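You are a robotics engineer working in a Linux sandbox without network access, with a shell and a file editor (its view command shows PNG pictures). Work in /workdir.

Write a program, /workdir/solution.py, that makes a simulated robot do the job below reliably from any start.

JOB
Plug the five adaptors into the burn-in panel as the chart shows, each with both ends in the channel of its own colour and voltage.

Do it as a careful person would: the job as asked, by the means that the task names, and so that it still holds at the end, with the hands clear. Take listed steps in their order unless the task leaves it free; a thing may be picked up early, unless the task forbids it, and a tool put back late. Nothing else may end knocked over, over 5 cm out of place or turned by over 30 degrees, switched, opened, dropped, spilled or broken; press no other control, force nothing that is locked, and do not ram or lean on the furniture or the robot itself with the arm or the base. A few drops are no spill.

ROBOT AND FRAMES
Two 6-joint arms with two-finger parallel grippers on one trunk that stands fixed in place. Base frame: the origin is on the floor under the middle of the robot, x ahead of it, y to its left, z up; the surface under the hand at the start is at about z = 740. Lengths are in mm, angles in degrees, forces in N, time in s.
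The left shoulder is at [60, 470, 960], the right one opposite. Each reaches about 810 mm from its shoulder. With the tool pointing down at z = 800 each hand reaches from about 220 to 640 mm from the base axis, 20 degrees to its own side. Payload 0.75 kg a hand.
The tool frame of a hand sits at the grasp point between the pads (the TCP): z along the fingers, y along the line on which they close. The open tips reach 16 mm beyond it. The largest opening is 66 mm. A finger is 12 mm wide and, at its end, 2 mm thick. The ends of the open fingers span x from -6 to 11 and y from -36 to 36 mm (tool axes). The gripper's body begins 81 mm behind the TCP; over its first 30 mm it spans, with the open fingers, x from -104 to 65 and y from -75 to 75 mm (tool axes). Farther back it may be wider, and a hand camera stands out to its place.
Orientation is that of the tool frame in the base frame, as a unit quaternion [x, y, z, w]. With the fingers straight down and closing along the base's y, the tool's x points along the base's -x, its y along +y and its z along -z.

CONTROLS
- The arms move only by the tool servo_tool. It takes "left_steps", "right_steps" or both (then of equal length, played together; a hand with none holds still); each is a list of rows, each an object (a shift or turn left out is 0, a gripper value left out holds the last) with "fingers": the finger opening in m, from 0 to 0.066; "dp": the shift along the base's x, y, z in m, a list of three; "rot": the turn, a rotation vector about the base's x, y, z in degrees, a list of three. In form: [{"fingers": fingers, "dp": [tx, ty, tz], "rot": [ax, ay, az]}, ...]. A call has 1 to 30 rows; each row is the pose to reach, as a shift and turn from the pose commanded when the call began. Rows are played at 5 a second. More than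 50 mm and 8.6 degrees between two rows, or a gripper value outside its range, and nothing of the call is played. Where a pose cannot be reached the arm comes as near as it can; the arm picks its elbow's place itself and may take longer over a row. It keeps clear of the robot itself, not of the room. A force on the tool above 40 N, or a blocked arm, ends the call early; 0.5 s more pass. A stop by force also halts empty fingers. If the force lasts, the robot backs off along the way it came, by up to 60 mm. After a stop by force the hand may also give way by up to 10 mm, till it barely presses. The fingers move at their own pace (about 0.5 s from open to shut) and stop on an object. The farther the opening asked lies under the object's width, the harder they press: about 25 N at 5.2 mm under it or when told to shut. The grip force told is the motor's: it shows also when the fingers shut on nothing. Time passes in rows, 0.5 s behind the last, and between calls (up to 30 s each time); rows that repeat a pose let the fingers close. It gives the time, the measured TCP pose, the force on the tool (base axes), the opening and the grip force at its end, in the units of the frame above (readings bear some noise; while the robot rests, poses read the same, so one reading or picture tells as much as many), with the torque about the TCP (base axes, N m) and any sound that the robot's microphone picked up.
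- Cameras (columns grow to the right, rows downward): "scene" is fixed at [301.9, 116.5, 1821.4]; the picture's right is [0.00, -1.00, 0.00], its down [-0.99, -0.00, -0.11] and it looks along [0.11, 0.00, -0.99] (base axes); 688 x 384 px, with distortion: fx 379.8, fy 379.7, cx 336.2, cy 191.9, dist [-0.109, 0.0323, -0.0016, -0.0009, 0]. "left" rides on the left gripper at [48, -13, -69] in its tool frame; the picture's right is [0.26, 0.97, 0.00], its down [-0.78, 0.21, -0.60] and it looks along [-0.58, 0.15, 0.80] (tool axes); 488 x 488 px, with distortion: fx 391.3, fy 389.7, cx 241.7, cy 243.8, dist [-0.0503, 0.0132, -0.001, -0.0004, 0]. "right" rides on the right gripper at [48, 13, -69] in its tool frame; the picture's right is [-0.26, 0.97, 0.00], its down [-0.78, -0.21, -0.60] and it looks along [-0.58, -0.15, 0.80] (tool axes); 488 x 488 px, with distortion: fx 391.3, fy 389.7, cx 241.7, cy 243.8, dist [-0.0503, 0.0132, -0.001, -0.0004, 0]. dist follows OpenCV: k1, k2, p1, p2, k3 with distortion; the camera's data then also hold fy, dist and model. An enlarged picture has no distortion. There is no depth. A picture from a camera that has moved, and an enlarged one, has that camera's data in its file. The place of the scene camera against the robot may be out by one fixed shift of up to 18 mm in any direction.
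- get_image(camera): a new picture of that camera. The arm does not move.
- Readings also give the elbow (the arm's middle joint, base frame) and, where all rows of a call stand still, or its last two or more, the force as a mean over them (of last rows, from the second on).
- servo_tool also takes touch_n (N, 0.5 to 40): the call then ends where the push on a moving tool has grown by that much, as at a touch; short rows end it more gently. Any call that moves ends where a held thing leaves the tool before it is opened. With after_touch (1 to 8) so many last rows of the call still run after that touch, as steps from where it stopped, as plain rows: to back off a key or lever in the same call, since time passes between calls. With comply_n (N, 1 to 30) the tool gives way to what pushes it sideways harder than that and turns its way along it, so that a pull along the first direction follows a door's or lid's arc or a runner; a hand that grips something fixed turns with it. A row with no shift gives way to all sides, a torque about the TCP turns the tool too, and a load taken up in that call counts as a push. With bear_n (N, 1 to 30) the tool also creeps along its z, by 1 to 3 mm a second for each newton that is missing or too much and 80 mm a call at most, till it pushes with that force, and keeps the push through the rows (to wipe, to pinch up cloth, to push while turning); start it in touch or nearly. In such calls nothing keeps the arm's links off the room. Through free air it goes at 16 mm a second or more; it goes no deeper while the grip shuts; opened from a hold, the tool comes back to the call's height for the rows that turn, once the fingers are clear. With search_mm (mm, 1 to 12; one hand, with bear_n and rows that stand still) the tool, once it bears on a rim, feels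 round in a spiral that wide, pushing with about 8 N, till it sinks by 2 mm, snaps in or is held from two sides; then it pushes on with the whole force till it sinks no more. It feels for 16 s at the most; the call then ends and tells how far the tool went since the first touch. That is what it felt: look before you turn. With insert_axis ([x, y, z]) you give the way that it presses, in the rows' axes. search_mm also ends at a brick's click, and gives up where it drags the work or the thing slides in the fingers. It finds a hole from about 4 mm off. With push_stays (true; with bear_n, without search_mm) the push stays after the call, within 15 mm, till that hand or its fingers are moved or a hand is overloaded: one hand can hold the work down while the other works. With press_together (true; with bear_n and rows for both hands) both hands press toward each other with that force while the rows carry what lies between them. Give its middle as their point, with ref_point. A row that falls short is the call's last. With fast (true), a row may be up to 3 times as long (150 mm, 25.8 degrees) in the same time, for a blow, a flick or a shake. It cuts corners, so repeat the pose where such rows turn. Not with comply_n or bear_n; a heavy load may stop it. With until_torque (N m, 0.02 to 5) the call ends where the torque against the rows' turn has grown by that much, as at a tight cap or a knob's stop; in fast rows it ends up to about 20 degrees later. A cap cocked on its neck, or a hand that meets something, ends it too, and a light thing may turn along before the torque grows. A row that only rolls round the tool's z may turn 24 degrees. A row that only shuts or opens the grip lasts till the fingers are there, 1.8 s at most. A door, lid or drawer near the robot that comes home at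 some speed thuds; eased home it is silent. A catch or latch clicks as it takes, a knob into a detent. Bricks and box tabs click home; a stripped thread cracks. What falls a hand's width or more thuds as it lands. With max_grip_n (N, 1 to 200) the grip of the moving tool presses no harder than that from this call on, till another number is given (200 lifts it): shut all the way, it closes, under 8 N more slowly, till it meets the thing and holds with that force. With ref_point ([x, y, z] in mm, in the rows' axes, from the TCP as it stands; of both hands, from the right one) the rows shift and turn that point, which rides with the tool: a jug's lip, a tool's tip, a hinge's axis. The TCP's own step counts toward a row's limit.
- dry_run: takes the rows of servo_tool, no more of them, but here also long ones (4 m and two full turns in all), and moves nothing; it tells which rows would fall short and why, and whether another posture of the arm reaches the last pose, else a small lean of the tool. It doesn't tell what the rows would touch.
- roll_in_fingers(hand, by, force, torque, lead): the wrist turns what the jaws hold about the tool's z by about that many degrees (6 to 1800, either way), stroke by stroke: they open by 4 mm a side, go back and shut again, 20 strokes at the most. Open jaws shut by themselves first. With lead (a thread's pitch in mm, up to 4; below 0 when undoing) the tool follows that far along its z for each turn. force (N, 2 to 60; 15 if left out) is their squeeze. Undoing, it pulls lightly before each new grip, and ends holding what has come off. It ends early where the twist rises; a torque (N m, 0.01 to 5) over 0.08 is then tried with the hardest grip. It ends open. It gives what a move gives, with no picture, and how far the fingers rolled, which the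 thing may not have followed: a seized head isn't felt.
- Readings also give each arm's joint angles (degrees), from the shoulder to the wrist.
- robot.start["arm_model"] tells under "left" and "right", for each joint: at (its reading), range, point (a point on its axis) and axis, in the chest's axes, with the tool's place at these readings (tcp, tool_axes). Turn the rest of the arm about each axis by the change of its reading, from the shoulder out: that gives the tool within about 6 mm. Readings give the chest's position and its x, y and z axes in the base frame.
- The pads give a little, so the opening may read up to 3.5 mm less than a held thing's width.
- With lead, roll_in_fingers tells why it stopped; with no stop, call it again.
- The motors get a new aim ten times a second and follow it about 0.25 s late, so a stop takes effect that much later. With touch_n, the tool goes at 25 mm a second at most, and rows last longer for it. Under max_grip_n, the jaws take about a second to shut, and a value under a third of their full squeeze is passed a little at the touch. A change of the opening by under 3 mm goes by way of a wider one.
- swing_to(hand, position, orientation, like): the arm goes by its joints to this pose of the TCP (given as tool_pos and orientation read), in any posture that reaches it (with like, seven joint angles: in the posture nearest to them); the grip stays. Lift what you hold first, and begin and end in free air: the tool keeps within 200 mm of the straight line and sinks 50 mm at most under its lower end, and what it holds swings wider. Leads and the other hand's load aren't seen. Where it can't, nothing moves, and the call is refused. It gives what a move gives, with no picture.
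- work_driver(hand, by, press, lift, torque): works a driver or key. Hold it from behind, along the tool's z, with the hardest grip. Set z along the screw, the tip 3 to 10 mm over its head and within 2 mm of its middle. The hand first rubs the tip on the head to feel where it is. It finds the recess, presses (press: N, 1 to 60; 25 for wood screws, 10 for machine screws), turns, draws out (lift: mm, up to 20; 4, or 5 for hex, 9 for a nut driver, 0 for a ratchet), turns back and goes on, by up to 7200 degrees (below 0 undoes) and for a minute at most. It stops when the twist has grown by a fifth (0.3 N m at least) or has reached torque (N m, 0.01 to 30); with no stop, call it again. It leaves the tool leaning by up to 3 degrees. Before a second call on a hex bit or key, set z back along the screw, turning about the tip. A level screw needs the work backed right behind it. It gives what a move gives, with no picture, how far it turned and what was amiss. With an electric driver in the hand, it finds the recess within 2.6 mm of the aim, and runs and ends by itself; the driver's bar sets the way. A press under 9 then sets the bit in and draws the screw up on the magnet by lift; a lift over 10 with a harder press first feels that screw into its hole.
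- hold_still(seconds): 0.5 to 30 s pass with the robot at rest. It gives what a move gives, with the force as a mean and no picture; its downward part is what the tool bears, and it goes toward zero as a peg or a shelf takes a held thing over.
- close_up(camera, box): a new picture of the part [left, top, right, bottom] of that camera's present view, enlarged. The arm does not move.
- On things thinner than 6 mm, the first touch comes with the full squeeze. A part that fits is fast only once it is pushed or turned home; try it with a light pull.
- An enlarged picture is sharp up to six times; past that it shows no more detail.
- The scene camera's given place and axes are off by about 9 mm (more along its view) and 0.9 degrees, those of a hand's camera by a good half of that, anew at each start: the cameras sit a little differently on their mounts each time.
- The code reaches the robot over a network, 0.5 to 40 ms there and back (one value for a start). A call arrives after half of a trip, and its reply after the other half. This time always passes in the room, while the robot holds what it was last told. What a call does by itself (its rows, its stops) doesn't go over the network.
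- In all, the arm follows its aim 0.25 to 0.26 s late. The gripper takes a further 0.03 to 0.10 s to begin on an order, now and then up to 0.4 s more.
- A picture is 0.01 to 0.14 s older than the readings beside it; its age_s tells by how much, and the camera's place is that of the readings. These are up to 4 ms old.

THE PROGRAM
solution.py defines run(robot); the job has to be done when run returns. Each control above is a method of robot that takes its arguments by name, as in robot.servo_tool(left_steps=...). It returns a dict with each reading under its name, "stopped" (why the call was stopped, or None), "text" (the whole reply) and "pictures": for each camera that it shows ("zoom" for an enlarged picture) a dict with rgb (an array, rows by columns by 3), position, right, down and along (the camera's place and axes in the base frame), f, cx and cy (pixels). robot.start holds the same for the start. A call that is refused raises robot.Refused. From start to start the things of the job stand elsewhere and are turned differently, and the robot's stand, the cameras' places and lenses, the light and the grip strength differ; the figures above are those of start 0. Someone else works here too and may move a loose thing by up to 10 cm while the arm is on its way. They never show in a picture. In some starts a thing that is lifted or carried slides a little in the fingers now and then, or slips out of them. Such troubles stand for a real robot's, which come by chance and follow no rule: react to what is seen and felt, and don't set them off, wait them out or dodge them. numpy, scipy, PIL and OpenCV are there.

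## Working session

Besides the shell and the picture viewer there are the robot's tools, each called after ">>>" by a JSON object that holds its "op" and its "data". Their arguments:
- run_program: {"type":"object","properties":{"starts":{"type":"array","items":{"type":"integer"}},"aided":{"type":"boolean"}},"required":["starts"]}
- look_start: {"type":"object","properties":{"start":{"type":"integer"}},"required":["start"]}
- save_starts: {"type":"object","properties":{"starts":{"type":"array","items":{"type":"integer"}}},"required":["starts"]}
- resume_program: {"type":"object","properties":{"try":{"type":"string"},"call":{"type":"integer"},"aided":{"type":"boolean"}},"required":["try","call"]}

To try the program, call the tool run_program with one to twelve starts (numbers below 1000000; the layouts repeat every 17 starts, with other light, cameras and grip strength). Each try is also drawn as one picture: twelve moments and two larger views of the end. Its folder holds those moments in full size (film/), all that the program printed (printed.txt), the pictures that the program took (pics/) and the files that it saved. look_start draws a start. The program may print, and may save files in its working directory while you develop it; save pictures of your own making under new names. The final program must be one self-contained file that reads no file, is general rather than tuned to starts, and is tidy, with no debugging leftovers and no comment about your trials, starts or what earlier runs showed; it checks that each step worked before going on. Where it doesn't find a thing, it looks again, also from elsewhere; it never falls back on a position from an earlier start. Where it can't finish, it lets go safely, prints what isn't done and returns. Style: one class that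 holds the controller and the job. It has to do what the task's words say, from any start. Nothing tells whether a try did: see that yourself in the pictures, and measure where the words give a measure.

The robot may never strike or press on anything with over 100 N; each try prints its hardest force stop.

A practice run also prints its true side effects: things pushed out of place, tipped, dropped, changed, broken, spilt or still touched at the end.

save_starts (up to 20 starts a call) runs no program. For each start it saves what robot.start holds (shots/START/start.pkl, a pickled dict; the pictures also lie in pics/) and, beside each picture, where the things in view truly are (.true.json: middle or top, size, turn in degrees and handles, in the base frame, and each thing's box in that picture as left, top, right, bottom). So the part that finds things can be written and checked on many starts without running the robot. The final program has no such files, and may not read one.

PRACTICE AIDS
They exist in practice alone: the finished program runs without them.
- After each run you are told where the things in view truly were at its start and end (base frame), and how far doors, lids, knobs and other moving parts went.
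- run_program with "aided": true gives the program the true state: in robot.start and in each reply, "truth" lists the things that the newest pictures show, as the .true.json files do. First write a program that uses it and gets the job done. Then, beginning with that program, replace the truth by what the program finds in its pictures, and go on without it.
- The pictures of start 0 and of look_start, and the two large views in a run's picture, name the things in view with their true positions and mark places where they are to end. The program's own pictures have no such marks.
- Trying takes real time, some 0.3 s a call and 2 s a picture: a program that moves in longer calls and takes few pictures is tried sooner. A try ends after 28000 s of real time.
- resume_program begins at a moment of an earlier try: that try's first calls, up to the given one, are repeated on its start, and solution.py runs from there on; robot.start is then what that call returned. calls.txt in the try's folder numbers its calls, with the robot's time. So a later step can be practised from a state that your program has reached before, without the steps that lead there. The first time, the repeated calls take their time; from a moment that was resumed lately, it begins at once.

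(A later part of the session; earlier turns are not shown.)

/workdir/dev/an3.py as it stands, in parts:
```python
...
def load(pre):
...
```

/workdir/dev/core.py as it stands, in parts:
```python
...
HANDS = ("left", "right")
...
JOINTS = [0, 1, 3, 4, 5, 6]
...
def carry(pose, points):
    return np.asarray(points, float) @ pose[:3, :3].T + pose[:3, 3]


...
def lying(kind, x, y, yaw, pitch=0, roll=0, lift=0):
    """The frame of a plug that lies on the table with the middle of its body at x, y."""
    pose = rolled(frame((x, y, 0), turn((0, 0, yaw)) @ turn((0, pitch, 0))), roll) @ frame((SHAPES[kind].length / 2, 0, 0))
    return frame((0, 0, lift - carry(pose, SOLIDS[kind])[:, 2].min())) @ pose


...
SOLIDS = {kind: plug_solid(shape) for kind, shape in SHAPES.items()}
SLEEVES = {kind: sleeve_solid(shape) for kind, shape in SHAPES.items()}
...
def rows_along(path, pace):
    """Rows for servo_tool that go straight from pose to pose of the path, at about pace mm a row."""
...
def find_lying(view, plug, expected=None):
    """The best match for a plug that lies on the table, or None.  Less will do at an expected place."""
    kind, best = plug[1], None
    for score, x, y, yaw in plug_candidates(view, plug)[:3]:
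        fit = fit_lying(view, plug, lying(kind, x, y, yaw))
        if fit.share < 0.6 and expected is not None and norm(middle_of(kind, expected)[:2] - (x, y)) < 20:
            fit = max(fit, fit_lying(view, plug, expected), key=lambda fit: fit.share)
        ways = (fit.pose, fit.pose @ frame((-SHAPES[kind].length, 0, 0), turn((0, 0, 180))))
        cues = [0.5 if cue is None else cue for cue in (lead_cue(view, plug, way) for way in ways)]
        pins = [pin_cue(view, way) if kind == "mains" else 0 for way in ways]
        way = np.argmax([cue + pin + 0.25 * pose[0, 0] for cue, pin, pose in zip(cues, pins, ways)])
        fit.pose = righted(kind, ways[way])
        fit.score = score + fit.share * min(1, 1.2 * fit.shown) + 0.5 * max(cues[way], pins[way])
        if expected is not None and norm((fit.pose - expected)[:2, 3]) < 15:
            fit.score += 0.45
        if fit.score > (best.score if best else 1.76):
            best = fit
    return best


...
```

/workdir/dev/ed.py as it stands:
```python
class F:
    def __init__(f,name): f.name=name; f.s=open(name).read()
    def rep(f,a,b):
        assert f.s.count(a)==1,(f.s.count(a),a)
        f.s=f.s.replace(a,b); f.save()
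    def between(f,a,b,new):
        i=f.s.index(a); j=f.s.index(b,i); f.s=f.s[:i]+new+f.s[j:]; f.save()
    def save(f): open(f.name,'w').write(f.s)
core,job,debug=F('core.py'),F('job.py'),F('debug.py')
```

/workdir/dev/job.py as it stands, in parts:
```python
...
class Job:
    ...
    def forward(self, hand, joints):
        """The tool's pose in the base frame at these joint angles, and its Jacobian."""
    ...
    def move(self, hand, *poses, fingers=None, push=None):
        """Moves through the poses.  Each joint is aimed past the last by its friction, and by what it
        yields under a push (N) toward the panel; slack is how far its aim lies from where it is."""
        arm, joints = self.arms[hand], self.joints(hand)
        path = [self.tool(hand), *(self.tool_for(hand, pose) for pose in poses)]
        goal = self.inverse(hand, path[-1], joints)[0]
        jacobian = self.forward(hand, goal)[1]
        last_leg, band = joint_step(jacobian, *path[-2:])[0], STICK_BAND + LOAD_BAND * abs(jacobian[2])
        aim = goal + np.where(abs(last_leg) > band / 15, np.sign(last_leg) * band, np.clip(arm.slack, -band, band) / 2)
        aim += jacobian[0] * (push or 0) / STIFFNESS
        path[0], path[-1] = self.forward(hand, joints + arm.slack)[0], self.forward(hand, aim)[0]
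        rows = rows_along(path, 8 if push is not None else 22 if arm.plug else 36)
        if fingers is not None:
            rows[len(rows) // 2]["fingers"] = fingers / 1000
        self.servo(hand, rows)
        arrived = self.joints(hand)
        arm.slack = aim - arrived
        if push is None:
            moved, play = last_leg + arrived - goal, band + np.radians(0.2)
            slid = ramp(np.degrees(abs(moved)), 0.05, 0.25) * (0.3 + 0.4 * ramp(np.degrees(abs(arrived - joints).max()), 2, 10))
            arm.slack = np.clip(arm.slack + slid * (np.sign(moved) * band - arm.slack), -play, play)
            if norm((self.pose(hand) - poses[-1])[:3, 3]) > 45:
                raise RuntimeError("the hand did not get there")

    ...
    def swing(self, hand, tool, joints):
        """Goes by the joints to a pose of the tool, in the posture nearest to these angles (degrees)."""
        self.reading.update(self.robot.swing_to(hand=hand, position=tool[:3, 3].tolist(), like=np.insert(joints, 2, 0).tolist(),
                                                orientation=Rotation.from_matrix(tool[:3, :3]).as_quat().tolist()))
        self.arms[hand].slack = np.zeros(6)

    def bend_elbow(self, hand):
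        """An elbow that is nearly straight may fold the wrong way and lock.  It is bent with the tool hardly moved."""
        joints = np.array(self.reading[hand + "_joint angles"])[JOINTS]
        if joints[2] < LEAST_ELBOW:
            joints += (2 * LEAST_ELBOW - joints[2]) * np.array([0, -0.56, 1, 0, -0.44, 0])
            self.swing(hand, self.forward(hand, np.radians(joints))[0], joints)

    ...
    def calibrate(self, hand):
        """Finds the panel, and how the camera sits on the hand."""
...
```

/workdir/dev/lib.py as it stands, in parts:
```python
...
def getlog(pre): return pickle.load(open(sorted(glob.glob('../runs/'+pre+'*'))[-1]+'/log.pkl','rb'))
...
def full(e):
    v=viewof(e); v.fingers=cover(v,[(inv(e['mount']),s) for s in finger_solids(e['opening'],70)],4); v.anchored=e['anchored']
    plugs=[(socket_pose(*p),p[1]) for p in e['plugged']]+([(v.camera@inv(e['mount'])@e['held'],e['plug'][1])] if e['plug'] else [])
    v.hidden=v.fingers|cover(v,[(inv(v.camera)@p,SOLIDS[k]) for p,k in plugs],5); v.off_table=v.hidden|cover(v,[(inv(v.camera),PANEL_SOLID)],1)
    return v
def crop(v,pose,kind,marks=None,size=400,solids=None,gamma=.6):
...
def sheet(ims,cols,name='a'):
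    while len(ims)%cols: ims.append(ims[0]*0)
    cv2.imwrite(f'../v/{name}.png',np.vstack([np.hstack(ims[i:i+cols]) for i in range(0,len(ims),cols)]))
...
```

```bash
cd /workdir/dev; cat > t17.py <<'EOF'
exec(open('lib.py').read())
R=pickle.load(open('t16.pkl','rb')); ims=[]; cache={}
for n,out in R:
    for d,i,p,a,b,ok,pose in out:
        print(len(ims),d[4:],i,p[0],p[1],a,b,ok)
        if d not in cache: cache={d:getlog(d)}
        v=full(cache[d][i])
        P=pose if pose is not None else lying(p[1],*a[0],a[1][0])
        im=crop(v,P,p[1],size=170,solids=[SOLIDS[p[1]],SLEEVES[p[1]]]); cv2.putText(im,f'{len(ims)} {p[0]} {p[1][0]}',(3,14),0,.5,(0,255,255),1); ims.append(im)
sheet(ims,7)
EOF
python t17.py
```

```text
0 start1024 35 red mains None ([-76.0, -202.0], [-14.0, -0.0], 2.27, 0.95) 0
1 start1024 48 blue load None ([-55.0, 188.0], [20.0, 0.0], 2.17, 0.91) None
2 start1030 35 red mains None ([-89.0, -208.0], [-15.0, -0.0], 2.02, 0.95) 0
3 start1041 48 blue load None ([-55.0, 188.0], [20.0, 0.0], 2.18, 0.89) None
4 start1052 59 black load None ([-124.0, -165.0], [26.0, 0.0], 1.86, 1.0) 0
5 start1001 21 blue mains None ([-52.0, 280.0], [-29.0, -0.0], 1.88, 0.95) 0
6 start1001 33 white mains None ([-59.0, 173.0], [3.0, -0.0], 1.8, 0.91) 1
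7 start1001 33 white load None ([-50.0, 121.0], [3.0, -0.0], 1.8, 0.75) 0
8 start1001 94 white load None ([-50.0, 121.0], [2.0, 0.0], 1.78, 0.74) 0
9 start1003 80 yellow mains None ([-107.0, -321.0], [-0.0, -0.0], 1.8, 0.92) 0
10 start1003 80 red mains None ([-179.0, -161.0], [-7.0, 0.0], 1.97, 1.0) None
11 start1003 174 red mains None ([-50.0, -43.0], [41.0, 0.0], 2.01, 0.8) None
12 start1003 177 red mains None ([-50.0, -43.0], [41.0, -0.0], 2.09, 0.84) None
13 start1006 0 white mains None ([-55.0, 167.0], [-0.0, -0.0], 1.81, 0.86) None
14 start1006 76 red mains None ([-77.0, -1.0], [-12.0, -0.0], 1.77, 0.91) 0
15 start1007 0 white mains None ([-144.0, 126.0], [-6.0, -0.0], 1.9, 0.68) None
16 start1007 23 blue load None ([-54.0, 190.0], [-14.0, 0.0], 2.26, 0.9) None
17 start1007 67 blue mains None ([-27.0, 226.0], [-46.0, 91.0], 2.25, 0.93) 4
18 start1007 114 yellow mains None ([-90.0, -320.0], [-5.0, -0.0], 1.8, 0.91) 3
19 start1007 236 white mains None ([-52.0, 122.0], [168.0, 0.0], 2.0, 0.73) None
20 start1007 257 white mains None ([-52.0, 122.0], [168.0, 0.0], 1.93, 0.75) None
21 start1007 361 white mains None ([-156.0, 293.0], [176.0, 0.0], 2.12, 0.78) None
22 start1011 68 white mains None ([-104.0, 156.0], [55.0, -0.0], 1.85, 0.94) 2
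23 start1011 84 black mains None ([-115.0, -123.0], [14.0, -0.0], 1.82, 0.68) 0
24 start1011 100 yellow mains None ([-104.0, -322.0], [-1.0, 0.0], 1.91, 0.91) 0
25 start1011 134 black mains None ([-115.0, -123.0], [14.0, -0.0], 1.81, 0.81) 0
26 start1011 134 yellow mains None ([-104.0, -322.0], [-1.0, 0.0], 1.91, 0.91) 1
```

View /workdir/v/a.png

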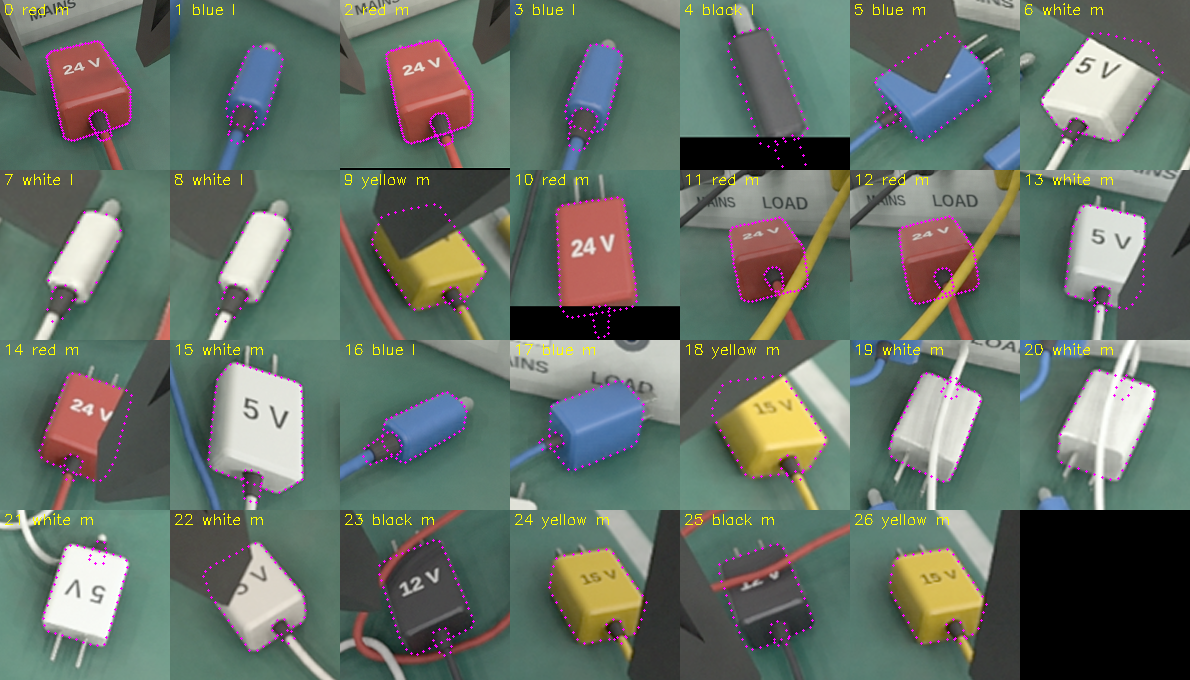

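```bash
cd /workdir/dev; cat > e6.py <<'EOF'
from ed import *
core.rep('''        if fit.score > (best.score if best else 1.76):
''','''        if fit.score > (best.score if best else 1.76) and carry(fit.pose, SOLIDS[kind])[:, 0].max() < 4:
''')
job.rep('''        rows = rows_along(path, 8 if push is not None else 22 if arm.plug else 36)
''','''        rows = rows_along(path, 8 if push is not None else 14 if poses[-1][2, 3] < 15 else 22 if arm.plug else 36)
''')
EOF
python e6.py; cp core.py core_v8.py; cp job.py job_v8.py; cat core.py job.py debug.py > ../solution.py && python lint.py
```

```text
undefined {'EXPERIMENT'}
no attr set()
unused {'_', 'npic'}
```

>>> {"op": "run_program", "data": {"starts": [1010,1074,1018,1014,1069,2000,2001,2002,2003,2004,2005,2006]}}

```text
start 1010: the program ran to its end; ended at 661 s after 561 calls; force stops 0; side effects: none; picture: runs/031_start1010/film.png
truly, at the start (base frame, mm): adaptor lead middle [302.0, 184.0, 743.0]; mains adaptor middle [411.0, 258.0, 752.0], turned -66.0 degrees; barrel plug middle [441.0, 214.0, 746.0], turned -71.0 degrees; adaptor lead middle [307.0, 356.0, 743.0]; mains adaptor middle [441.0, 371.0, 752.0], turned -96.0 degrees; barrel plug middle [439.0, 319.0, 746.0], turned -96.0 degrees; adaptor lead middle [312.0, 64.0, 743.0]; mains adaptor middle [441.0, 21.0, 752.0], turned -119.0 degrees; barrel plug middle [418.0, -25.0, 746.0], turned -120.0 degrees; adaptor lead middle [320.0, -77.0, 743.0]; mains adaptor middle [449.0, -115.0, 752.0], turned -118.0 degrees; barrel plug middle [428.0, -162.0, 746.0], turned -118.0 degrees; adaptor lead middle [336.0, 97.0, 744.0]; mains adaptor middle [457.0, 157.0, 752.0], turned -76.0 degrees; barrel plug middle [474.0,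 108.0, 746.0], turned -76.0 degrees; bus bar middle [358.0, -375.0, 755.0], turned -90.0 degrees
truly, at the end (base frame, mm): adaptor lead middle [399.0, 382.0, 767.0]; mains adaptor middle [527.0, 408.0, 795.0], turned -90.0 degrees; barrel plug middle [531.0, 348.0, 795.0], turned -90.0 degrees; adaptor lead middle [399.0, 248.0, 767.0]; mains adaptor middle [527.0, 284.0, 795.0], turned -89.0 degrees; barrel plug middle [531.0, 224.0, 795.0], turned -90.0 degrees; adaptor lead middle [404.0, 140.0, 763.0]; mains adaptor middle [527.0, 160.0, 795.0], turned -90.0 degrees; barrel plug middle [531.0, 100.0, 795.0], turned -90.0 degrees; adaptor lead middle [399.0, 11.0, 767.0]; mains adaptor middle [527.0, 36.0, 795.0], turned -91.0 degrees; barrel plug middle [530.0, -24.0, 795.0], turned -90.0 degrees; adaptor lead middle [399.0, -125.0, 766.0]; mains adaptor middle [527.0, -88.0, 795.0], turned -90.0 degrees; barrel plug middle [531.0, -148.0, 795.0], turned -91.0 degrees; bus bar middle [358.0, -375.0, 755.0], turned -90.0 degrees
survey: stopped in row 8 (right hand): the arm was blocked; the commanded pose is now the measured one
survey: stopped in row 8 (right hand): the arm was blocked; the commanded pose is now the measured one
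survey: stopped in row 7 (right hand): the arm was blocked; the commanded pose is now the measured one
red load: the plug has moved
All five adaptors are plugged in.

start 1074: the program ran to its end; ended at 588 s after 538 calls; force stops 0; side effects: none; picture: runs/031_start1074/film.png
truly, at the start (base frame, mm): adaptor lead middle [360.0, 270.0, 743.0]; mains adaptor middle [492.0, 297.0, 752.0], turned -90.0 degrees; barrel plug middle [496.0, 245.0, 746.0], turned -90.0 degrees; adaptor lead middle [324.0, 384.0, 743.0]; mains adaptor middle [453.0, 420.0, 752.0], turned -86.0 degrees; barrel plug middle [461.0, 369.0, 746.0], turned -86.0 degrees; adaptor lead middle [341.0, -20.0, 743.0]; mains adaptor middle [473.0, 6.0, 752.0], turned -90.0 degrees; barrel plug middle [477.0, -46.0, 746.0], turned -90.0 degrees; adaptor lead middle [270.0, -134.0, 743.0]; mains adaptor middle [402.0, -107.0, 752.0], turned -90.0 degrees; barrel plug middle [406.0, -159.0, 746.0], turned -90.0 degrees; adaptor lead middle [336.0, 129.0, 743.0]; mains adaptor middle [471.0, 127.0, 752.0], turned -103.0 degrees; barrel plug middle [463.0, 75.0, 746.0], turned -103.0 degrees
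truly, at the end (base frame, mm): adaptor lead middle [399.0, 383.0, 767.0]; mains adaptor middle [527.0, 408.0, 795.0], turned -90.0 degrees; barrel plug middle [531.0, 348.0, 795.0], turned -90.0 degrees; adaptor lead middle [399.0, 251.0, 767.0]; mains adaptor middle [527.0, 284.0, 795.0], turned -90.0 degrees; barrel plug middle [531.0, 224.0, 795.0], turned -90.0 degrees; adaptor lead middle [399.0, 134.0, 767.0]; mains adaptor middle [527.0, 159.0, 795.0], turned -89.0 degrees; barrel plug middle [531.0, 100.0, 795.0], turned -90.0 degrees; adaptor lead middle [399.0, 10.0, 766.0]; mains adaptor middle [527.0, 36.0, 795.0], turned -90.0 degrees; barrel plug middle [531.0, -24.0, 795.0], turned -91.0 degrees; adaptor lead middle [398.0, -119.0, 766.0]; mains adaptor middle [527.0, -88.0, 795.0], turned -90.0 degrees; barrel plug middle [531.0, -148.0, 795.0], turned -91.0 degrees; bus bar middle [358.0, -375.0, 755.0], turned -90.0 degrees
All five adaptors are plugged in.

start 1018: the program ran to its end; ended at 631 s after 546 calls; force stops 0; side effects: none; picture: runs/031_start1018/film.png
truly, at the start (base frame, mm): adaptor lead middle [358.0, 270.0, 743.0]; mains adaptor middle [489.0, 303.0, 752.0], turned -87.0 degrees; barrel plug middle [495.0, 251.0, 746.0], turned -88.0 degrees; adaptor lead middle [366.0, 445.0, 743.0]; mains adaptor middle [494.0, 406.0, 752.0], turned -118.0 degrees; barrel plug middle [473.0, 359.0, 746.0], turned -118.0 degrees; adaptor lead middle [345.0, -56.0, 744.0]; mains adaptor middle [434.0, 45.0, 752.0], turned -53.0 degrees; barrel plug middle [468.0, 6.0, 746.0], turned -53.0 degrees; adaptor lead middle [308.0, -110.0, 743.0]; mains adaptor middle [442.0, -110.0, 752.0], turned -100.0 degrees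; barrel plug middle [436.0, -162.0, 746.0], turned -100.0 degrees; adaptor lead middle [341.0, 152.0, 743.0]; mains adaptor middle [469.0, 195.0, 752.0], turned -83.0 degrees; barrel plug middle [479.0, 144.0, 746.0], turned -83.0 degrees
truly, at the end (base frame, mm): adaptor lead middle [399.0, 381.0, 767.0]; mains adaptor middle [527.0, 408.0, 795.0], turned -90.0 degrees; barrel plug middle [531.0, 348.0, 795.0], turned -89.0 degrees; adaptor lead middle [399.0, 253.0, 766.0]; mains adaptor middle [527.0, 284.0, 795.0], turned -89.0 degrees; barrel plug middle [531.0, 224.0, 795.0], turned -90.0 degrees; adaptor lead middle [399.0, 126.0, 766.0]; mains adaptor middle [527.0, 160.0, 795.0], turned -90.0 degrees; barrel plug middle [531.0, 100.0, 795.0], turned -89.0 degrees; adaptor lead middle [413.0, 10.0, 764.0]; mains adaptor middle [527.0, 36.0, 795.0], turned -90.0 degrees; barrel plug middle [531.0, -24.0, 795.0], turned -91.0 degrees; adaptor lead middle [400.0, -124.0, 765.0]; mains adaptor middle [527.0, -88.0, 795.0], turned -90.0 degrees; barrel plug middle [531.0, -148.0, 795.0], turned -91.0 degrees; bus bar middle [358.0, -375.0, 755.0], turned -90.0 degrees
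All five adaptors are plugged in.

start 1014: the program ran to its end; ended at 537 s after 482 calls; force stops 0; side effects: none; picture: runs/031_start1014/film.png
truly, at the start (base frame, mm): adaptor lead middle [292.0, 213.0, 744.0]; mains adaptor middle [421.0, 248.0, 752.0], turned -84.0 degrees; barrel plug middle [430.0, 197.0, 746.0], turned -88.0 degrees; adaptor lead middle [276.0, 379.0, 743.0]; mains adaptor middle [406.0, 414.0, 752.0], turned -86.0 degrees; barrel plug middle [413.0, 363.0, 746.0], turned -86.0 degrees; adaptor lead middle [316.0, 52.0, 743.0]; mains adaptor middle [440.0, -2.0, 752.0], turned -125.0 degrees; barrel plug middle [414.0, -46.0, 746.0], turned -125.0 degrees; adaptor lead middle [344.0, -99.0, 743.0]; mains adaptor middle [478.0, -111.0, 752.0], turned -106.0 degrees; barrel plug middle [467.0, -162.0, 746.0], turned -107.0 degrees; adaptor lead middle [330.0, 176.0, 743.0]; mains adaptor middle [460.0, 138.0, 752.0], turned -118.0 degrees; barrel plug middle [439.0, 91.0, 746.0], turned -118.0 degrees
truly, at the end (base frame, mm): adaptor lead middle [399.0, 381.0, 767.0]; mains adaptor middle [527.0, 408.0, 795.0], turned -90.0 degrees; barrel plug middle [531.0, 348.0, 795.0], turned -90.0 degrees; adaptor lead middle [399.0, 248.0, 766.0]; mains adaptor middle [527.0, 284.0, 795.0], turned -89.0 degrees; barrel plug middle [531.0, 224.0, 795.0], turned -89.0 degrees; adaptor lead middle [399.0, 137.0, 766.0]; mains adaptor middle [527.0, 160.0, 795.0], turned -89.0 degrees; barrel plug middle [531.0, 100.0, 795.0], turned -89.0 degrees; adaptor lead middle [399.0, 8.0, 766.0]; mains adaptor middle [527.0, 36.0, 795.0], turned -90.0 degrees; barrel plug middle [531.0, -24.0, 795.0], turned -89.0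 degrees; adaptor lead middle [399.0, -122.0, 765.0]; mains adaptor middle [527.0, -88.0, 795.0], turned -91.0 degrees; barrel plug middle [531.0, -148.0, 795.0], turned -90.0 degrees; bus bar middle [358.0, -375.0, 755.0], turned -90.0 degrees
All five adaptors are plugged in.

start 1069: the program ran to its end; ended at 641 s after 548 calls; force stops 0; side effects: none; picture: runs/031_start1069/film.png
truly, at the start (base frame, mm): adaptor lead middle [358.0, 270.0, 743.0]; mains adaptor middle [489.0, 303.0, 752.0], turned -87.0 degrees; barrel plug middle [495.0, 251.0, 746.0], turned -88.0 degrees; adaptor lead middle [366.0, 445.0, 743.0]; mains adaptor middle [494.0, 406.0, 752.0], turned -118.0 degrees; barrel plug middle [473.0, 359.0, 746.0], turned -118.0 degrees; adaptor lead middle [345.0, -56.0, 744.0]; mains adaptor middle [434.0, 45.0, 752.0], turned -53.0 degrees; barrel plug middle [468.0, 6.0, 746.0], turned -53.0 degrees; adaptor lead middle [308.0, -110.0, 743.0]; mains adaptor middle [442.0, -110.0, 752.0], turned -100.0 degrees; barrel plug middle [436.0, -162.0, 746.0], turned -100.0 degrees; adaptor lead middle [341.0, 152.0, 743.0]; mains adaptor middle [469.0, 195.0, 752.0], turned -83.0 degrees; barrel plug middle [479.0, 144.0, 746.0], turned -83.0 degrees; bus bar middle [358.0, -375.0, 755.0], turned -90.0 degrees
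truly, at the end (base frame, mm): adaptor lead middle [399.0, 382.0, 767.0]; mains adaptor middle [527.0, 408.0, 795.0], turned -90.0 degrees; barrel plug middle [531.0, 348.0, 795.0], turned -90.0 degrees; adaptor lead middle [399.0, 256.0, 767.0]; mains adaptor middle [527.0, 284.0, 795.0], turned -90.0 degrees; barrel plug middle [531.0, 224.0, 795.0], turned -90.0 degrees; adaptor lead middle [399.0, 133.0, 767.0]; mains adaptor middle [527.0, 160.0, 795.0], turned -90.0 degrees; barrel plug middle [531.0, 100.0, 795.0], turned -90.0 degrees; adaptor lead middle [419.0, -29.0, 778.0]; mains adaptor middle [527.0, 36.0, 795.0], turned -90.0 degrees; barrel plug middle [531.0, -24.0, 795.0], turned -91.0 degrees; adaptor lead middle [410.0, -83.0, 765.0]; mains adaptor middle [527.0, -88.0, 795.0], turned -90.0 degrees; barrel plug middle [530.0, -148.0, 795.0], turned -91.0 degrees; bus bar middle [358.0, -375.0, 755.0], turned -90.0 degrees
All five adaptors are plugged in.

start 2000: the program ran to its end; ended at 513 s after 457 calls; force stops 0; side effects: none; picture: runs/031_start2000/film.png
truly, at the start (base frame, mm): adaptor lead middle [292.0, 213.0, 744.0]; mains adaptor middle [421.0, 248.0, 752.0], turned -84.0 degrees; barrel plug middle [430.0, 197.0, 746.0], turned -88.0 degrees; adaptor lead middle [276.0, 379.0, 743.0]; mains adaptor middle [406.0, 415.0, 752.0], turned -86.0 degrees; barrel plug middle [413.0, 363.0, 746.0], turned -86.0 degrees; adaptor lead middle [316.0, 52.0, 743.0]; mains adaptor middle [440.0, -1.0, 752.0], turned -125.0 degrees; barrel plug middle [414.0, -46.0, 746.0], turned -125.0 degrees; adaptor lead middle [344.0, -99.0, 743.0]; mains adaptor middle [478.0, -111.0, 752.0], turned -106.0 degrees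; barrel plug middle [467.0, -161.0, 746.0], turned -107.0 degrees; adaptor lead middle [330.0, 176.0, 743.0]; mains adaptor middle [460.0, 138.0, 752.0], turned -118.0 degrees; barrel plug middle [439.0, 91.0, 746.0], turned -118.0 degrees; bus bar middle [358.0, -375.0, 755.0], turned -90.0 degrees
truly, at the end (base frame, mm): adaptor lead middle [399.0, 380.0, 767.0]; mains adaptor middle [527.0, 408.0, 795.0], turned -90.0 degrees; barrel plug middle [531.0, 348.0, 795.0], turned -90.0 degrees; adaptor lead middle [399.0, 248.0, 767.0]; mains adaptor middle [527.0, 284.0, 795.0], turned -90.0 degrees; barrel plug middle [531.0, 224.0, 795.0], turned -89.0 degrees; adaptor lead middle [399.0, 137.0, 767.0]; mains adaptor middle [527.0, 160.0, 795.0], turned -90.0 degrees; barrel plug middle [531.0, 100.0, 795.0], turned -89.0 degrees; adaptor lead middle [399.0, 8.0, 768.0]; mains adaptor middle [527.0, 36.0, 795.0], turned -90.0 degrees; barrel plug middle [530.0, -24.0, 796.0], turned -89.0 degrees; adaptor lead middle [400.0, -127.0, 766.0]; mains adaptor middle [527.0, -88.0, 795.0], turned -90.0 degrees; barrel plug middle [531.0, -148.0, 795.0], turned -90.0 degrees; bus bar middle [358.0, -375.0, 755.0], turned -90.0 degrees
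All five adaptors are plugged in.

start 2001: the program ran to its end; ended at 544 s after 489 calls; force stops 0; side effects: none; picture: runs/031_start2001/film.png
truly, at the start (base frame, mm): adaptor lead middle [310.0, 210.0, 743.0]; mains adaptor middle [441.0, 245.0, 752.0], turned -87.0 degrees; barrel plug middle [448.0, 194.0, 746.0], turned -87.0 degrees; adaptor lead middle [320.0, 359.0, 743.0]; mains adaptor middle [450.0, 393.0, 752.0], turned -87.0 degrees; barrel plug middle [457.0, 342.0, 746.0], turned -87.0 degrees; adaptor lead middle [287.0, -36.0, 743.0]; mains adaptor middle [409.0, 23.0, 752.0], turned -76.0 degrees; barrel plug middle [425.0, -26.0, 746.0], turned -76.0 degrees; adaptor lead middle [346.0, -142.0, 743.0]; mains adaptor middle [474.0, -100.0, 752.0], turned -83.0 degrees; barrel plug middle [483.0, -151.0, 746.0], turned -83.0 degrees; adaptor lead middle [315.0, 91.0, 743.0]; mains adaptor middle [442.0, 137.0, 752.0], turned -82.0 degrees; barrel plug middle [453.0, 86.0, 746.0], turned -82.0 degrees
truly, at the end (base frame, mm): adaptor lead middle [399.0, 382.0, 767.0]; mains adaptor middle [527.0, 408.0, 795.0], turned -90.0 degrees; barrel plug middle [531.0, 348.0, 795.0], turned -90.0 degrees; adaptor lead middle [400.0, 265.0, 767.0]; mains adaptor middle [527.0, 284.0, 795.0], turned -89.0 degrees; barrel plug middle [531.0, 224.0, 795.0], turned -90.0 degrees; adaptor lead middle [399.0, 135.0, 767.0]; mains adaptor middle [527.0, 160.0, 795.0], turned -91.0 degrees; barrel plug middle [531.0, 100.0, 795.0], turned -88.0 degrees; adaptor lead middle [399.0, 10.0, 767.0]; mains adaptor middle [527.0, 36.0, 795.0], turned -89.0 degrees; barrel plug middle [531.0, -24.0, 795.0], turned -91.0 degrees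; adaptor lead middle [399.0, -125.0, 767.0]; mains adaptor middle [527.0, -88.0, 795.0], turned -89.0 degrees; barrel plug middle [531.0, -148.0, 795.0], turned -91.0 degrees; bus bar middle [358.0, -375.0, 755.0], turned -90.0 degrees
All five adaptors are plugged in.

start 2002: the program ran to its end; ended at 509 s after 459 calls; force stops 0; side effects: none; picture: runs/031_start2002/film.png
truly, at the start (base frame, mm): adaptor lead middle [289.0, 189.0, 744.0]; mains adaptor middle [399.0, 264.0, 752.0], turned -62.0 degrees; barrel plug middle [421.0, 226.0, 746.0], turned -64.0 degrees; adaptor lead middle [319.0, 325.0, 743.0]; mains adaptor middle [418.0, 416.0, 752.0], turned -59.0 degrees; barrel plug middle [448.0, 373.0, 746.0], turned -59.0 degrees; adaptor lead middle [301.0, -11.0, 745.0]; mains adaptor middle [444.0, 30.0, 752.0], turned -94.0 degrees; barrel plug middle [413.0, 6.0, 746.0], turned -65.0 degrees; adaptor lead middle [365.0, -213.0, 743.0]; mains adaptor middle [461.0, -118.0, 752.0], turned -57.0 degrees; barrel plug middle [492.0, -159.0, 746.0], turned -57.0 degrees; adaptor lead middle [338.0, 169.0, 744.0]; mains adaptor middle [473.0, 170.0, 752.0], turned -101.0 degrees; barrel plug middle [467.0, 118.0, 746.0], turned -101.0 degrees; bus bar middle [358.0, -375.0, 755.0], turned -90.0 degrees
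truly, at the end (base frame, mm): adaptor lead middle [399.0, 382.0, 766.0]; mains adaptor middle [527.0, 408.0, 795.0], turned -90.0 degrees; barrel plug middle [531.0, 348.0, 795.0], turned -90.0 degrees; adaptor lead middle [399.0, 249.0, 767.0]; mains adaptor middle [527.0, 284.0, 795.0], turned -90.0 degrees; barrel plug middle [531.0, 224.0, 795.0], turned -90.0 degrees; adaptor lead middle [400.0, 134.0, 767.0]; mains adaptor middle [527.0, 160.0, 795.0], turned -90.0 degrees; barrel plug middle [531.0, 100.0, 795.0], turned -89.0 degrees; adaptor lead middle [399.0, 10.0, 766.0]; mains adaptor middle [527.0, 36.0, 795.0], turned -90.0 degrees; barrel plug middle [531.0, -24.0, 795.0], turned -91.0 degrees; adaptor lead middle [399.0, -119.0, 766.0]; mains adaptor middle [527.0, -88.0, 795.0], turned -91.0 degrees; barrel plug middle [531.0, -148.0, 795.0], turned -90.0 degrees; bus bar middle [358.0, -375.0, 755.0], turned -90.0 degrees
black load: the plug has moved
All five adaptors are plugged in.

start 2003: the program ran to its end; ended at 515 s after 466 calls; force stops 0; side effects: none; picture: runs/031_start2003/film.png
truly, at the start (base frame, mm): adaptor lead middle [317.0, 301.0, 743.0]; mains adaptor middle [447.0, 267.0, 752.0], turned -116.0 degrees; barrel plug middle [427.0, 219.0, 746.0], turned -116.0 degrees; adaptor lead middle [325.0, 442.0, 743.0]; mains adaptor middle [459.0, 426.0, 752.0], turned -109.0 degrees; barrel plug middle [446.0, 375.0, 746.0], turned -109.0 degrees; adaptor lead middle [275.0, 25.0, 743.0]; mains adaptor middle [408.0, 46.0, 752.0], turned -93.0 degrees; barrel plug middle [410.0, -6.0, 746.0], turned -93.0 degrees; adaptor lead middle [343.0, -111.0, 743.0]; mains adaptor middle [474.0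, -78.0, 752.0], turned -87.0 degrees; barrel plug middle [480.0, -130.0, 746.0], turned -87.0 degrees; adaptor lead middle [300.0, 141.0, 743.0]; mains adaptor middle [435.0, 146.0, 752.0], turned -99.0 degrees; barrel plug middle [430.0, 95.0, 746.0], turned -99.0 degrees
truly, at the end (base frame, mm): adaptor lead middle [399.0, 383.0, 767.0]; mains adaptor middle [527.0, 408.0, 795.0], turned -90.0 degrees; barrel plug middle [531.0, 348.0, 795.0], turned -90.0 degrees; adaptor lead middle [399.0, 257.0, 767.0]; mains adaptor middle [527.0, 284.0, 795.0], turned -89.0 degrees; barrel plug middle [531.0, 224.0, 795.0], turned -90.0 degrees; adaptor lead middle [399.0, 139.0, 767.0]; mains adaptor middle [526.0, 160.0, 795.0], turned -89.0 degrees; barrel plug middle [531.0, 100.0, 795.0], turned -89.0 degrees; adaptor lead middle [399.0, 10.0, 768.0]; mains adaptor middle [527.0, 36.0, 795.0], turned -90.0 degrees; barrel plug middle [531.0, -24.0, 795.0], turned -91.0 degrees; adaptor lead middle [401.0, -135.0, 766.0]; mains adaptor middle [527.0, -88.0, 795.0], turned -91.0 degrees; barrel plug middle [531.0, -148.0, 795.0], turned -90.0 degrees; bus bar middle [358.0, -375.0, 755.0], turned -90.0 degrees
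All five adaptors are plugged in.

start 2004: the program ran to its end; ended at 648 s after 558 calls; force stops 0; side effects: none; picture: runs/031_start2004/film.png
truly, at the start (base frame, mm): adaptor lead middle [358.0, 270.0, 743.0]; mains adaptor middle [489.0, 303.0, 752.0], turned -87.0 degrees; barrel plug middle [495.0, 251.0, 746.0], turned -88.0 degrees; adaptor lead middle [366.0, 445.0, 743.0]; mains adaptor middle [494.0, 406.0, 752.0], turned -118.0 degrees; barrel plug middle [473.0, 359.0, 746.0], turned -118.0 degrees; adaptor lead middle [345.0, -56.0, 744.0]; mains adaptor middle [434.0, 45.0, 752.0], turned -53.0 degrees; barrel plug middle [468.0, 6.0, 746.0], turned -53.0 degrees; adaptor lead middle [308.0, -110.0, 743.0]; mains adaptor middle [442.0, -110.0, 752.0], turned -100.0 degrees; barrel plug middle [436.0, -162.0, 746.0], turned -100.0 degrees; adaptor lead middle [341.0, 152.0, 743.0]; mains adaptor middle [469.0, 195.0, 752.0], turned -83.0 degrees; barrel plug middle [479.0, 144.0, 746.0], turned -83.0 degrees
truly, at the end (base frame, mm): adaptor lead middle [399.0, 381.0, 767.0]; mains adaptor middle [527.0, 408.0, 795.0], turned -90.0 degrees; barrel plug middle [531.0, 348.0, 795.0], turned -90.0 degrees; adaptor lead middle [399.0, 251.0, 766.0]; mains adaptor middle [527.0, 284.0, 795.0], turned -90.0 degrees; barrel plug middle [531.0, 224.0, 795.0], turned -90.0 degrees; adaptor lead middle [399.0, 131.0, 766.0]; mains adaptor middle [527.0, 160.0, 795.0], turned -90.0 degrees; barrel plug middle [531.0, 100.0, 795.0], turned -90.0 degrees; adaptor lead middle [411.0, 9.0, 764.0]; mains adaptor middle [527.0, 36.0, 795.0], turned -89.0 degrees; barrel plug middle [531.0, -24.0, 795.0], turned -90.0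 degrees; adaptor lead middle [399.0, -122.0, 767.0]; mains adaptor middle [527.0, -88.0, 795.0], turned -91.0 degrees; barrel plug middle [530.0, -148.0, 795.0], turned -91.0 degrees; bus bar middle [358.0, -375.0, 755.0], turned -90.0 degrees
All five adaptors are plugged in.

start 2005: the program ran to its end; ended at 523 s after 466 calls; force stops 0; side effects: none; picture: runs/031_start2005/film.png
truly, at the start (base frame, mm): adaptor lead middle [296.0, 289.0, 743.0]; mains adaptor middle [430.0, 309.0, 752.0], turned -93.0 degrees; barrel plug middle [430.0, 257.0, 746.0], turned -93.0 degrees; adaptor lead middle [289.0, 396.0, 743.0]; mains adaptor middle [422.0, 412.0, 752.0], turned -95.0 degrees; barrel plug middle [422.0, 360.0, 746.0], turned -95.0 degrees; adaptor lead middle [312.0, 22.0, 744.0]; mains adaptor middle [448.0, 15.0, 752.0], turned -102.0 degrees; barrel plug middle [437.0, -35.0, 746.0], turned -104.0 degrees; adaptor lead middle [343.0, -113.0, 743.0]; mains adaptor middle [473.0, -148.0, 752.0], turned -117.0 degrees; barrel plug middle [453.0, -196.0, 746.0], turned -117.0 degrees; adaptor lead middle [332.0, 77.0, 743.0]; mains adaptor middle [432.0, 167.0, 752.0], turned -60.0 degrees; barrel plug middle [462.0, 124.0, 746.0], turned -60.0 degrees
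truly, at the end (base frame, mm): adaptor lead middle [399.0, 381.0, 766.0]; mains adaptor middle [527.0, 408.0, 795.0], turned -90.0 degrees; barrel plug middle [531.0, 348.0, 795.0], turned -90.0 degrees; adaptor lead middle [399.0, 248.0, 766.0]; mains adaptor middle [527.0, 284.0, 795.0], turned -90.0 degrees; barrel plug middle [531.0, 224.0, 795.0], turned -90.0 degrees; adaptor lead middle [399.0, 136.0, 767.0]; mains adaptor middle [527.0, 159.0, 795.0], turned -89.0 degrees; barrel plug middle [531.0, 100.0, 795.0], turned -89.0 degrees; adaptor lead middle [399.0, 10.0, 767.0]; mains adaptor middle [527.0, 36.0, 795.0], turned -89.0 degrees; barrel plug middle [531.0, -24.0, 795.0], turned -91.0 degrees; adaptor lead middle [429.0, -114.0, 764.0]; mains adaptor middle [527.0, -88.0, 795.0], turned -90.0 degrees; barrel plug middle [531.0, -148.0, 795.0], turned -90.0 degrees; bus bar middle [358.0, -375.0, 755.0], turned -90.0 degrees
All five adaptors are plugged in.

start 2006: the program ran to its end; ended at 650 s after 598 calls; force stops 0; side effects: none; picture: runs/031_start2006/film.png
truly, at the start (base frame, mm): adaptor lead middle [330.0, 246.0, 744.0]; mains adaptor middle [463.0, 264.0, 752.0], turned -92.0 degrees; barrel plug middle [464.0, 212.0, 746.0], turned -93.0 degrees; adaptor lead middle [336.0, 315.0, 744.0]; mains adaptor middle [439.0, 401.0, 752.0], turned -59.0 degrees; barrel plug middle [468.0, 357.0, 746.0], turned -65.0 degrees; adaptor lead middle [334.0, 52.0, 743.0]; mains adaptor middle [465.0, 21.0, 752.0], turned -114.0 degrees; barrel plug middle [446.0, -28.0, 746.0], turned -116.0 degrees; adaptor lead middle [290.0, -140.0, 743.0]; mains adaptor middle [411.0, -82.0, 752.0], turned -76.0 degrees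; barrel plug middle [427.0, -131.0, 746.0], turned -76.0 degrees; adaptor lead middle [317.0, 123.0, 744.0]; mains adaptor middle [455.0, 137.0, 752.0], turned -92.0 degrees; barrel plug middle [447.0, 86.0, 746.0], turned -97.0 degrees
truly, at the end (base frame, mm): adaptor lead middle [401.0, 389.0, 766.0]; mains adaptor middle [527.0, 408.0, 795.0], turned -90.0 degrees; barrel plug middle [531.0, 348.0, 795.0], turned -90.0 degrees; adaptor lead middle [400.0, 252.0, 767.0]; mains adaptor middle [527.0, 284.0, 795.0], turned -90.0 degrees; barrel plug middle [531.0, 224.0, 795.0], turned -90.0 degrees; adaptor lead middle [399.0, 135.0, 768.0]; mains adaptor middle [527.0, 160.0, 795.0], turned -90.0 degrees; barrel plug middle [531.0, 100.0, 795.0], turned -90.0 degrees; adaptor lead middle [399.0, 9.0, 767.0]; mains adaptor middle [527.0, 36.0, 795.0], turned -90.0 degrees; barrel plug middle [531.0, -24.0, 795.0], turned -90.0 degrees; adaptor lead middle [399.0, -129.0, 767.0]; mains adaptor middle [527.0, -88.0, 795.0], turned -90.0 degrees; barrel plug middle [531.0, -148.0, 795.0], turned -91.0 degrees; bus bar middle [358.0, -375.0, 755.0], turned -90.0 degrees
All five adaptors are plugged in.
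```

```bash
cd /workdir/dev; head -32 ../runs/031_start1010/trace.txt | cut -c1-170; head -12 ../runs/031_start1010/calls.txt; head -4 ../runs/031_start1074/calls.txt; cat > t11.py <<'EOF'
import pickle,numpy as np,sys
st,rec=pickle.load(open('../runs/031_start1010/rec.pkl','rb'))
for h,rows,_,r,tag in rec[:8]:
    print(h,len(rows),r['time'],r['right_joint angles'],r['right_tool_pos'],r['stopped'])
st,rec=pickle.load(open('../runs/031_start1074/rec.pkl','rb'))
for h,rows,_,r,tag in rec[:2]:
    print(h,len(rows),r['time'],r['right_joint angles'],r['right_tool_pos'],r['stopped'])
EOF
python t11.py
```

```text
    0  calibrate left
    0  calibrate right
    0  recover 
    5  survey 230
    8   TROUBLE stopped in row 8 (right hand): the arm was blocked; the commanded pose is now the measured one
    8  recover 
    9  survey 80
   12   TROUBLE stopped in row 8 (right hand): the arm was blocked; the commanded pose is now the measured one
   12  recover 
   14  survey -70
   16   TROUBLE stopped in row 7 (right hand): the arm was blocked; the commanded pose is now the measured one
   16  recover 
   18  survey -180
   21   MISS right [-195. -180.  170.] [ -4.3  -2.4 -17.8] [-1.9  0.9  0.3] [57.6, 31.5, 0.0, 72.3, -2.2, 72.5, 55.5]
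   21   look 0 r 274 0.99  [-195.5 -179.4  153.7] d [3.8 3.  1.5] [-0.1  0.1  1.2]
   21  places blal(-114 -160 6 y-30) yelm(-79 -251 12 y-28) yell(-104 -297 6 y-28)
   21  survey -310
   24   MISS right [-195. -310.  170.] [ 2.4  3.3 13.5] [ 1.2 -0.5 -1. ] [46.9, 9.0, 0.0, 101.5, -0.7, 62.3, 47.2]
   24   look 1 r 90 1.0  [-192.8 -305.9  183.5] d [-0.1  0.8  0.1] [0.1 0.7 0.3]
   24  places blal(-114 -161 7 y-33) yelm(-78 -251 12 y-28) yell(-103 -297 7 y-29)
   24  view_lead yellow
   24   survey -192.8 -255 205 -16
   28    look 2 r 255 0.98  [-252.7 -193.7  205.1] d [ 0.1 -1.1 -0.3] [-0.6 -0.6 -0.8]
   28  view_lead white
   28   survey -70
   34    MISS left [-195.  -70.  170.] [-1.7  3.6 -4.8] [ 1.   0.2 -0.8] [56.6, 31.4, 0.0, 71.0, -6.5, 79.7, 56.3]
   34    look 3 l 335 0.99  [-198.5  -65.7  163.8] d [-1.9  0.7 -1.4] [0.3 1.4 1.6]
   34   survey 80
   38    look 4 l 324 1.0  [-192.7   81.   173.1] d [ 1.5 -0.5  0.6] [-0.  -1.   0.8]
   38   survey 47.7 -255 205 -16
   41    look 5 l 321 0.99  [-253.2   44.4  207. ] d [ 0.3 -1.4 -0.3] [-0.9 -0.2 -1.1]
   41  view_lead blue
1 5.1 s swing_to
2 7.7 s servo_tool
3 9.4 s swing_to
4 12.0 s servo_tool
5 13.7 s swing_to
6 16.1 s servo_tool
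7 17.7 s swing_to
8 19.7 s servo_tool
9 21.1 s servo_tool
10 21.1 s get_image
11 24.1 s servo_tool
12 24.1 s get_image
1 4.9 s swing_to
2 7.2 s servo_tool
3 9.1 s servo_tool
4 9.2 s get_image
right 8 7.7 [57.4, 59.7, 0.0, 1.3, 0.3, 125.2, 57.0] [344.9, -23.2, 1006.7] stopped in row 8 (right hand): the arm was blocked; the commanded pose is now the measured one
right 8 12.0 [54.1, 59.4, 0.0, 1.7, 0.7, 126.7, 54.5] [365.8, -44.3, 1008.7] stopped in row 8 (right hand): the arm was blocked; the commanded pose is now the measured one
right 7 16.1 [48.0, 60.5, 0.0, 2.3, 1.2, 126.5, 49.0] [408.6, -77.4, 996.2] stopped in row 7 (right hand): the arm was blocked; the commanded pose is now the measured one
left 7 19.7 [48.1, 34.1, 0.0, 51.7, 1.2, 105.0, 48.9] [377.4, -110.8, 1000.9] None
right 4 21.1 [57.6, 31.5, 0.0, 72.3, -2.2, 72.5, 55.5] [340.7, -42.1, 914.2] None
right 4 24.1 [46.9, 9.0, 0.0, 101.5, -0.7, 62.3, 47.2] [343.1, -170.4, 943.9] None
right 4 27.5 [54.9, 27.5, 0.0, 70.5, 14.6, 87.6, 53.1] [289.2, -56.8, 964.5] None
right 7 31.7 [31.2, -2.1, 0.0, 113.0, 4.7, 67.3, 28.6] [338.9, -283.3, 956.3] None
right 9 7.2 [31.8, -1.5, 0.0, 112.7, -1.4, 69.6, 34.8] [341.8, -300.6, 952.9] None
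left 7 9.1 [31.8, -1.6, 0.0, 112.9, -1.4, 69.5, 34.7] [341.2, -301.1, 953.2] None
```

```bash
cd /workdir/dev; cat > x_elbow.py <<'EOF'


def EXPERIMENT(j):
    for h in HANDS: j.calibrate(h)
    def show(t): print(t,j.reading['time'],j.reading['right_joint angles'],j.reading['right_tool_pos'],j.reading['stopped'],[l for l in j.reading['text'].split('\n') if ':' not in l[:28] or 'swing' in l or 'posture' in l])
    j.bend_elbow('right'); show('swung')
    j.reading.update(j.robot.servo_tool(right_steps=[{'dp':[0,0,0]}]*2)); show('still')
    j.reading.update(j.robot.servo_tool(right_steps=[{'dp':[0,-.005,0]},{'dp':[0,-.01,0]}])); show('small')
    j.reading.update(j.robot.servo_tool(right_steps=[{'dp':[0,-.03*i,0]} for i in (1,2,3)])); show('long')
    j.bend_elbow('right'); show('swung')
    j.reading.update(j.robot.servo_tool(left_steps=[{'dp':[0,0,0]}]*2)); show('left still')
    j.reading.update(j.robot.servo_tool(right_steps=[{'dp':[0,-.03*i,0]} for i in (1,2,3)])); show('long')
EOF
cat core.py job.py debug.py x_elbow.py > ../solution.py
```

```text
(no output)
```

>>> {"op": "run_program", "data": {"starts": [1010]}}

```text
start 1010: the program ran to its end; ended at 11 s after 7 calls; force stops 0; side effects: none; picture: runs/032_start1010/film.png
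truly, at the start (base frame, mm): adaptor lead middle [302.0, 184.0, 743.0]; mains adaptor middle [411.0, 258.0, 752.0], turned -66.0 degrees; barrel plug middle [441.0, 214.0, 746.0], turned -71.0 degrees; adaptor lead middle [307.0, 356.0, 743.0]; mains adaptor middle [441.0, 371.0, 752.0], turned -96.0 degrees; barrel plug middle [439.0, 319.0, 746.0], turned -96.0 degrees; adaptor lead middle [312.0, 64.0, 743.0]; mains adaptor middle [441.0, 21.0, 752.0], turned -119.0 degrees; barrel plug middle [418.0, -25.0, 746.0], turned -120.0 degrees; adaptor lead middle [320.0, -77.0, 743.0]; mains adaptor middle [449.0, -115.0, 752.0], turned -118.0 degrees; barrel plug middle [428.0, -162.0, 746.0], turned -118.0 degrees; adaptor lead middle [336.0, 97.0, 744.0]; mains adaptor middle [457.0, 157.0, 752.0], turned -76.0 degrees; barrel plug middle [474.0, 108.0, 746.0], turned -76.0 degrees; bus bar middle [358.0, -375.0, 755.0], turned -90.0 degrees
truly, at the end (base frame, mm): adaptor lead middle [302.0, 184.0, 743.0]; mains adaptor middle [411.0, 258.0, 752.0], turned -66.0 degrees; barrel plug middle [441.0, 214.0, 746.0], turned -71.0 degrees; adaptor lead middle [307.0, 356.0, 743.0]; mains adaptor middle [441.0, 371.0, 752.0], turned -96.0 degrees; barrel plug middle [439.0, 319.0, 746.0], turned -96.0 degrees; adaptor lead middle [312.0, 64.0, 743.0]; mains adaptor middle [441.0, 21.0, 752.0], turned -119.0 degrees; barrel plug middle [418.0, -25.0, 746.0], turned -120.0 degrees; adaptor lead middle [320.0, -77.0, 743.0]; mains adaptor middle [449.0, -115.0, 752.0], turned -118.0 degrees; barrel plug middle [428.0, -162.0, 746.0], turned -118.0 degrees; adaptor lead middle [336.0, 97.0, 744.0]; mains adaptor middle [457.0, 157.0, 752.0], turned -76.0 degrees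; barrel plug middle [474.0, 108.0, 746.0], turned -76.0 degrees; bus bar middle [422.0, -375.0, 755.0], turned -90.0 degrees
swung 4.4 [57.4, 59.6, 0.0, 0.8, 0.2, 124.3, 57.0] [346.8, -20.1, 1010.0] None []
still 5.3 [57.4, 59.5, 0.0, 1.2, 0.2, 124.3, 57.0] [346.6, -20.6, 1008.0] None ["right joints allow a turn about the tool's z of: [110.0, -230.0]"]
small 6.2 [57.4, 59.5, 0.0, 1.3, 0.2, 124.3, 57.0] [346.6, -20.6, 1008.0] None ["right joints allow a turn about the tool's z of: [110.0, -230.0]"]
long 7.4 [51.2, 59.9, 0.0, 1.2, 0.0, 126.9, 51.1] [388.5, -61.3, 1006.1] None ["right joints allow a turn about the tool's z of: [120.0, -220.0]"]
swung 8.6 [51.2, 59.8, 0.0, 1.3, 0.0, 126.9, 51.1] [388.4, -61.3, 1006.3] None []
left still 9.6 [51.2, 59.8, 0.0, 1.3, 0.0, 126.9, 51.1] [388.4, -61.4, 1006.4] None ["left joints allow a turn about the tool's z of: [210.0, -130.0]"]
long 11.2 [45.8, 59.4, 0.0, 1.4, -1.3, 126.8, 43.9] [427.8, -96.9, 1010.0] stopped in row 3 (right hand): the arm was blocked; the commanded pose is now the measured one ["right joints allow a turn about the tool's z of: [0.0, 0.0]", 'stopped in row 3 (right hand): the arm was blocked; the commanded pose is now the measured one']
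```

```bash
cd /workdir/dev; cat > x_elbow.py <<'EOF'


def EXPERIMENT(j):
    for h in HANDS: j.calibrate(h)
    def show(t): print(t,j.reading['time'],j.reading['right_joint angles'],j.reading['right_tool_pos'],j.reading['stopped'],j.reading['text'].split('chest axes')[1][60:])
    j.bend_elbow('right'); show('swung')
    for e in (50,65,80,95):
        joints=np.array(j.reading["right_joint angles"])[JOINTS]
        if joints[2]>25: break
        joints += (e - joints[2]) * np.array([0, -0.56, 1, 0, -0.44, 0])
        T=j.forward('right',np.radians(joints))[0]; print(joints,T[:3,3])
        j.swing('right',T,joints); show('swung %d'%e)
    j.reading.update(j.robot.servo_tool(right_steps=[{'dp':[0,-.03*i,0]} for i in (1,2,3)])); show('long')
EOF
cat core.py job.py debug.py x_elbow.py > ../solution.py
```

```text
(no output)
```

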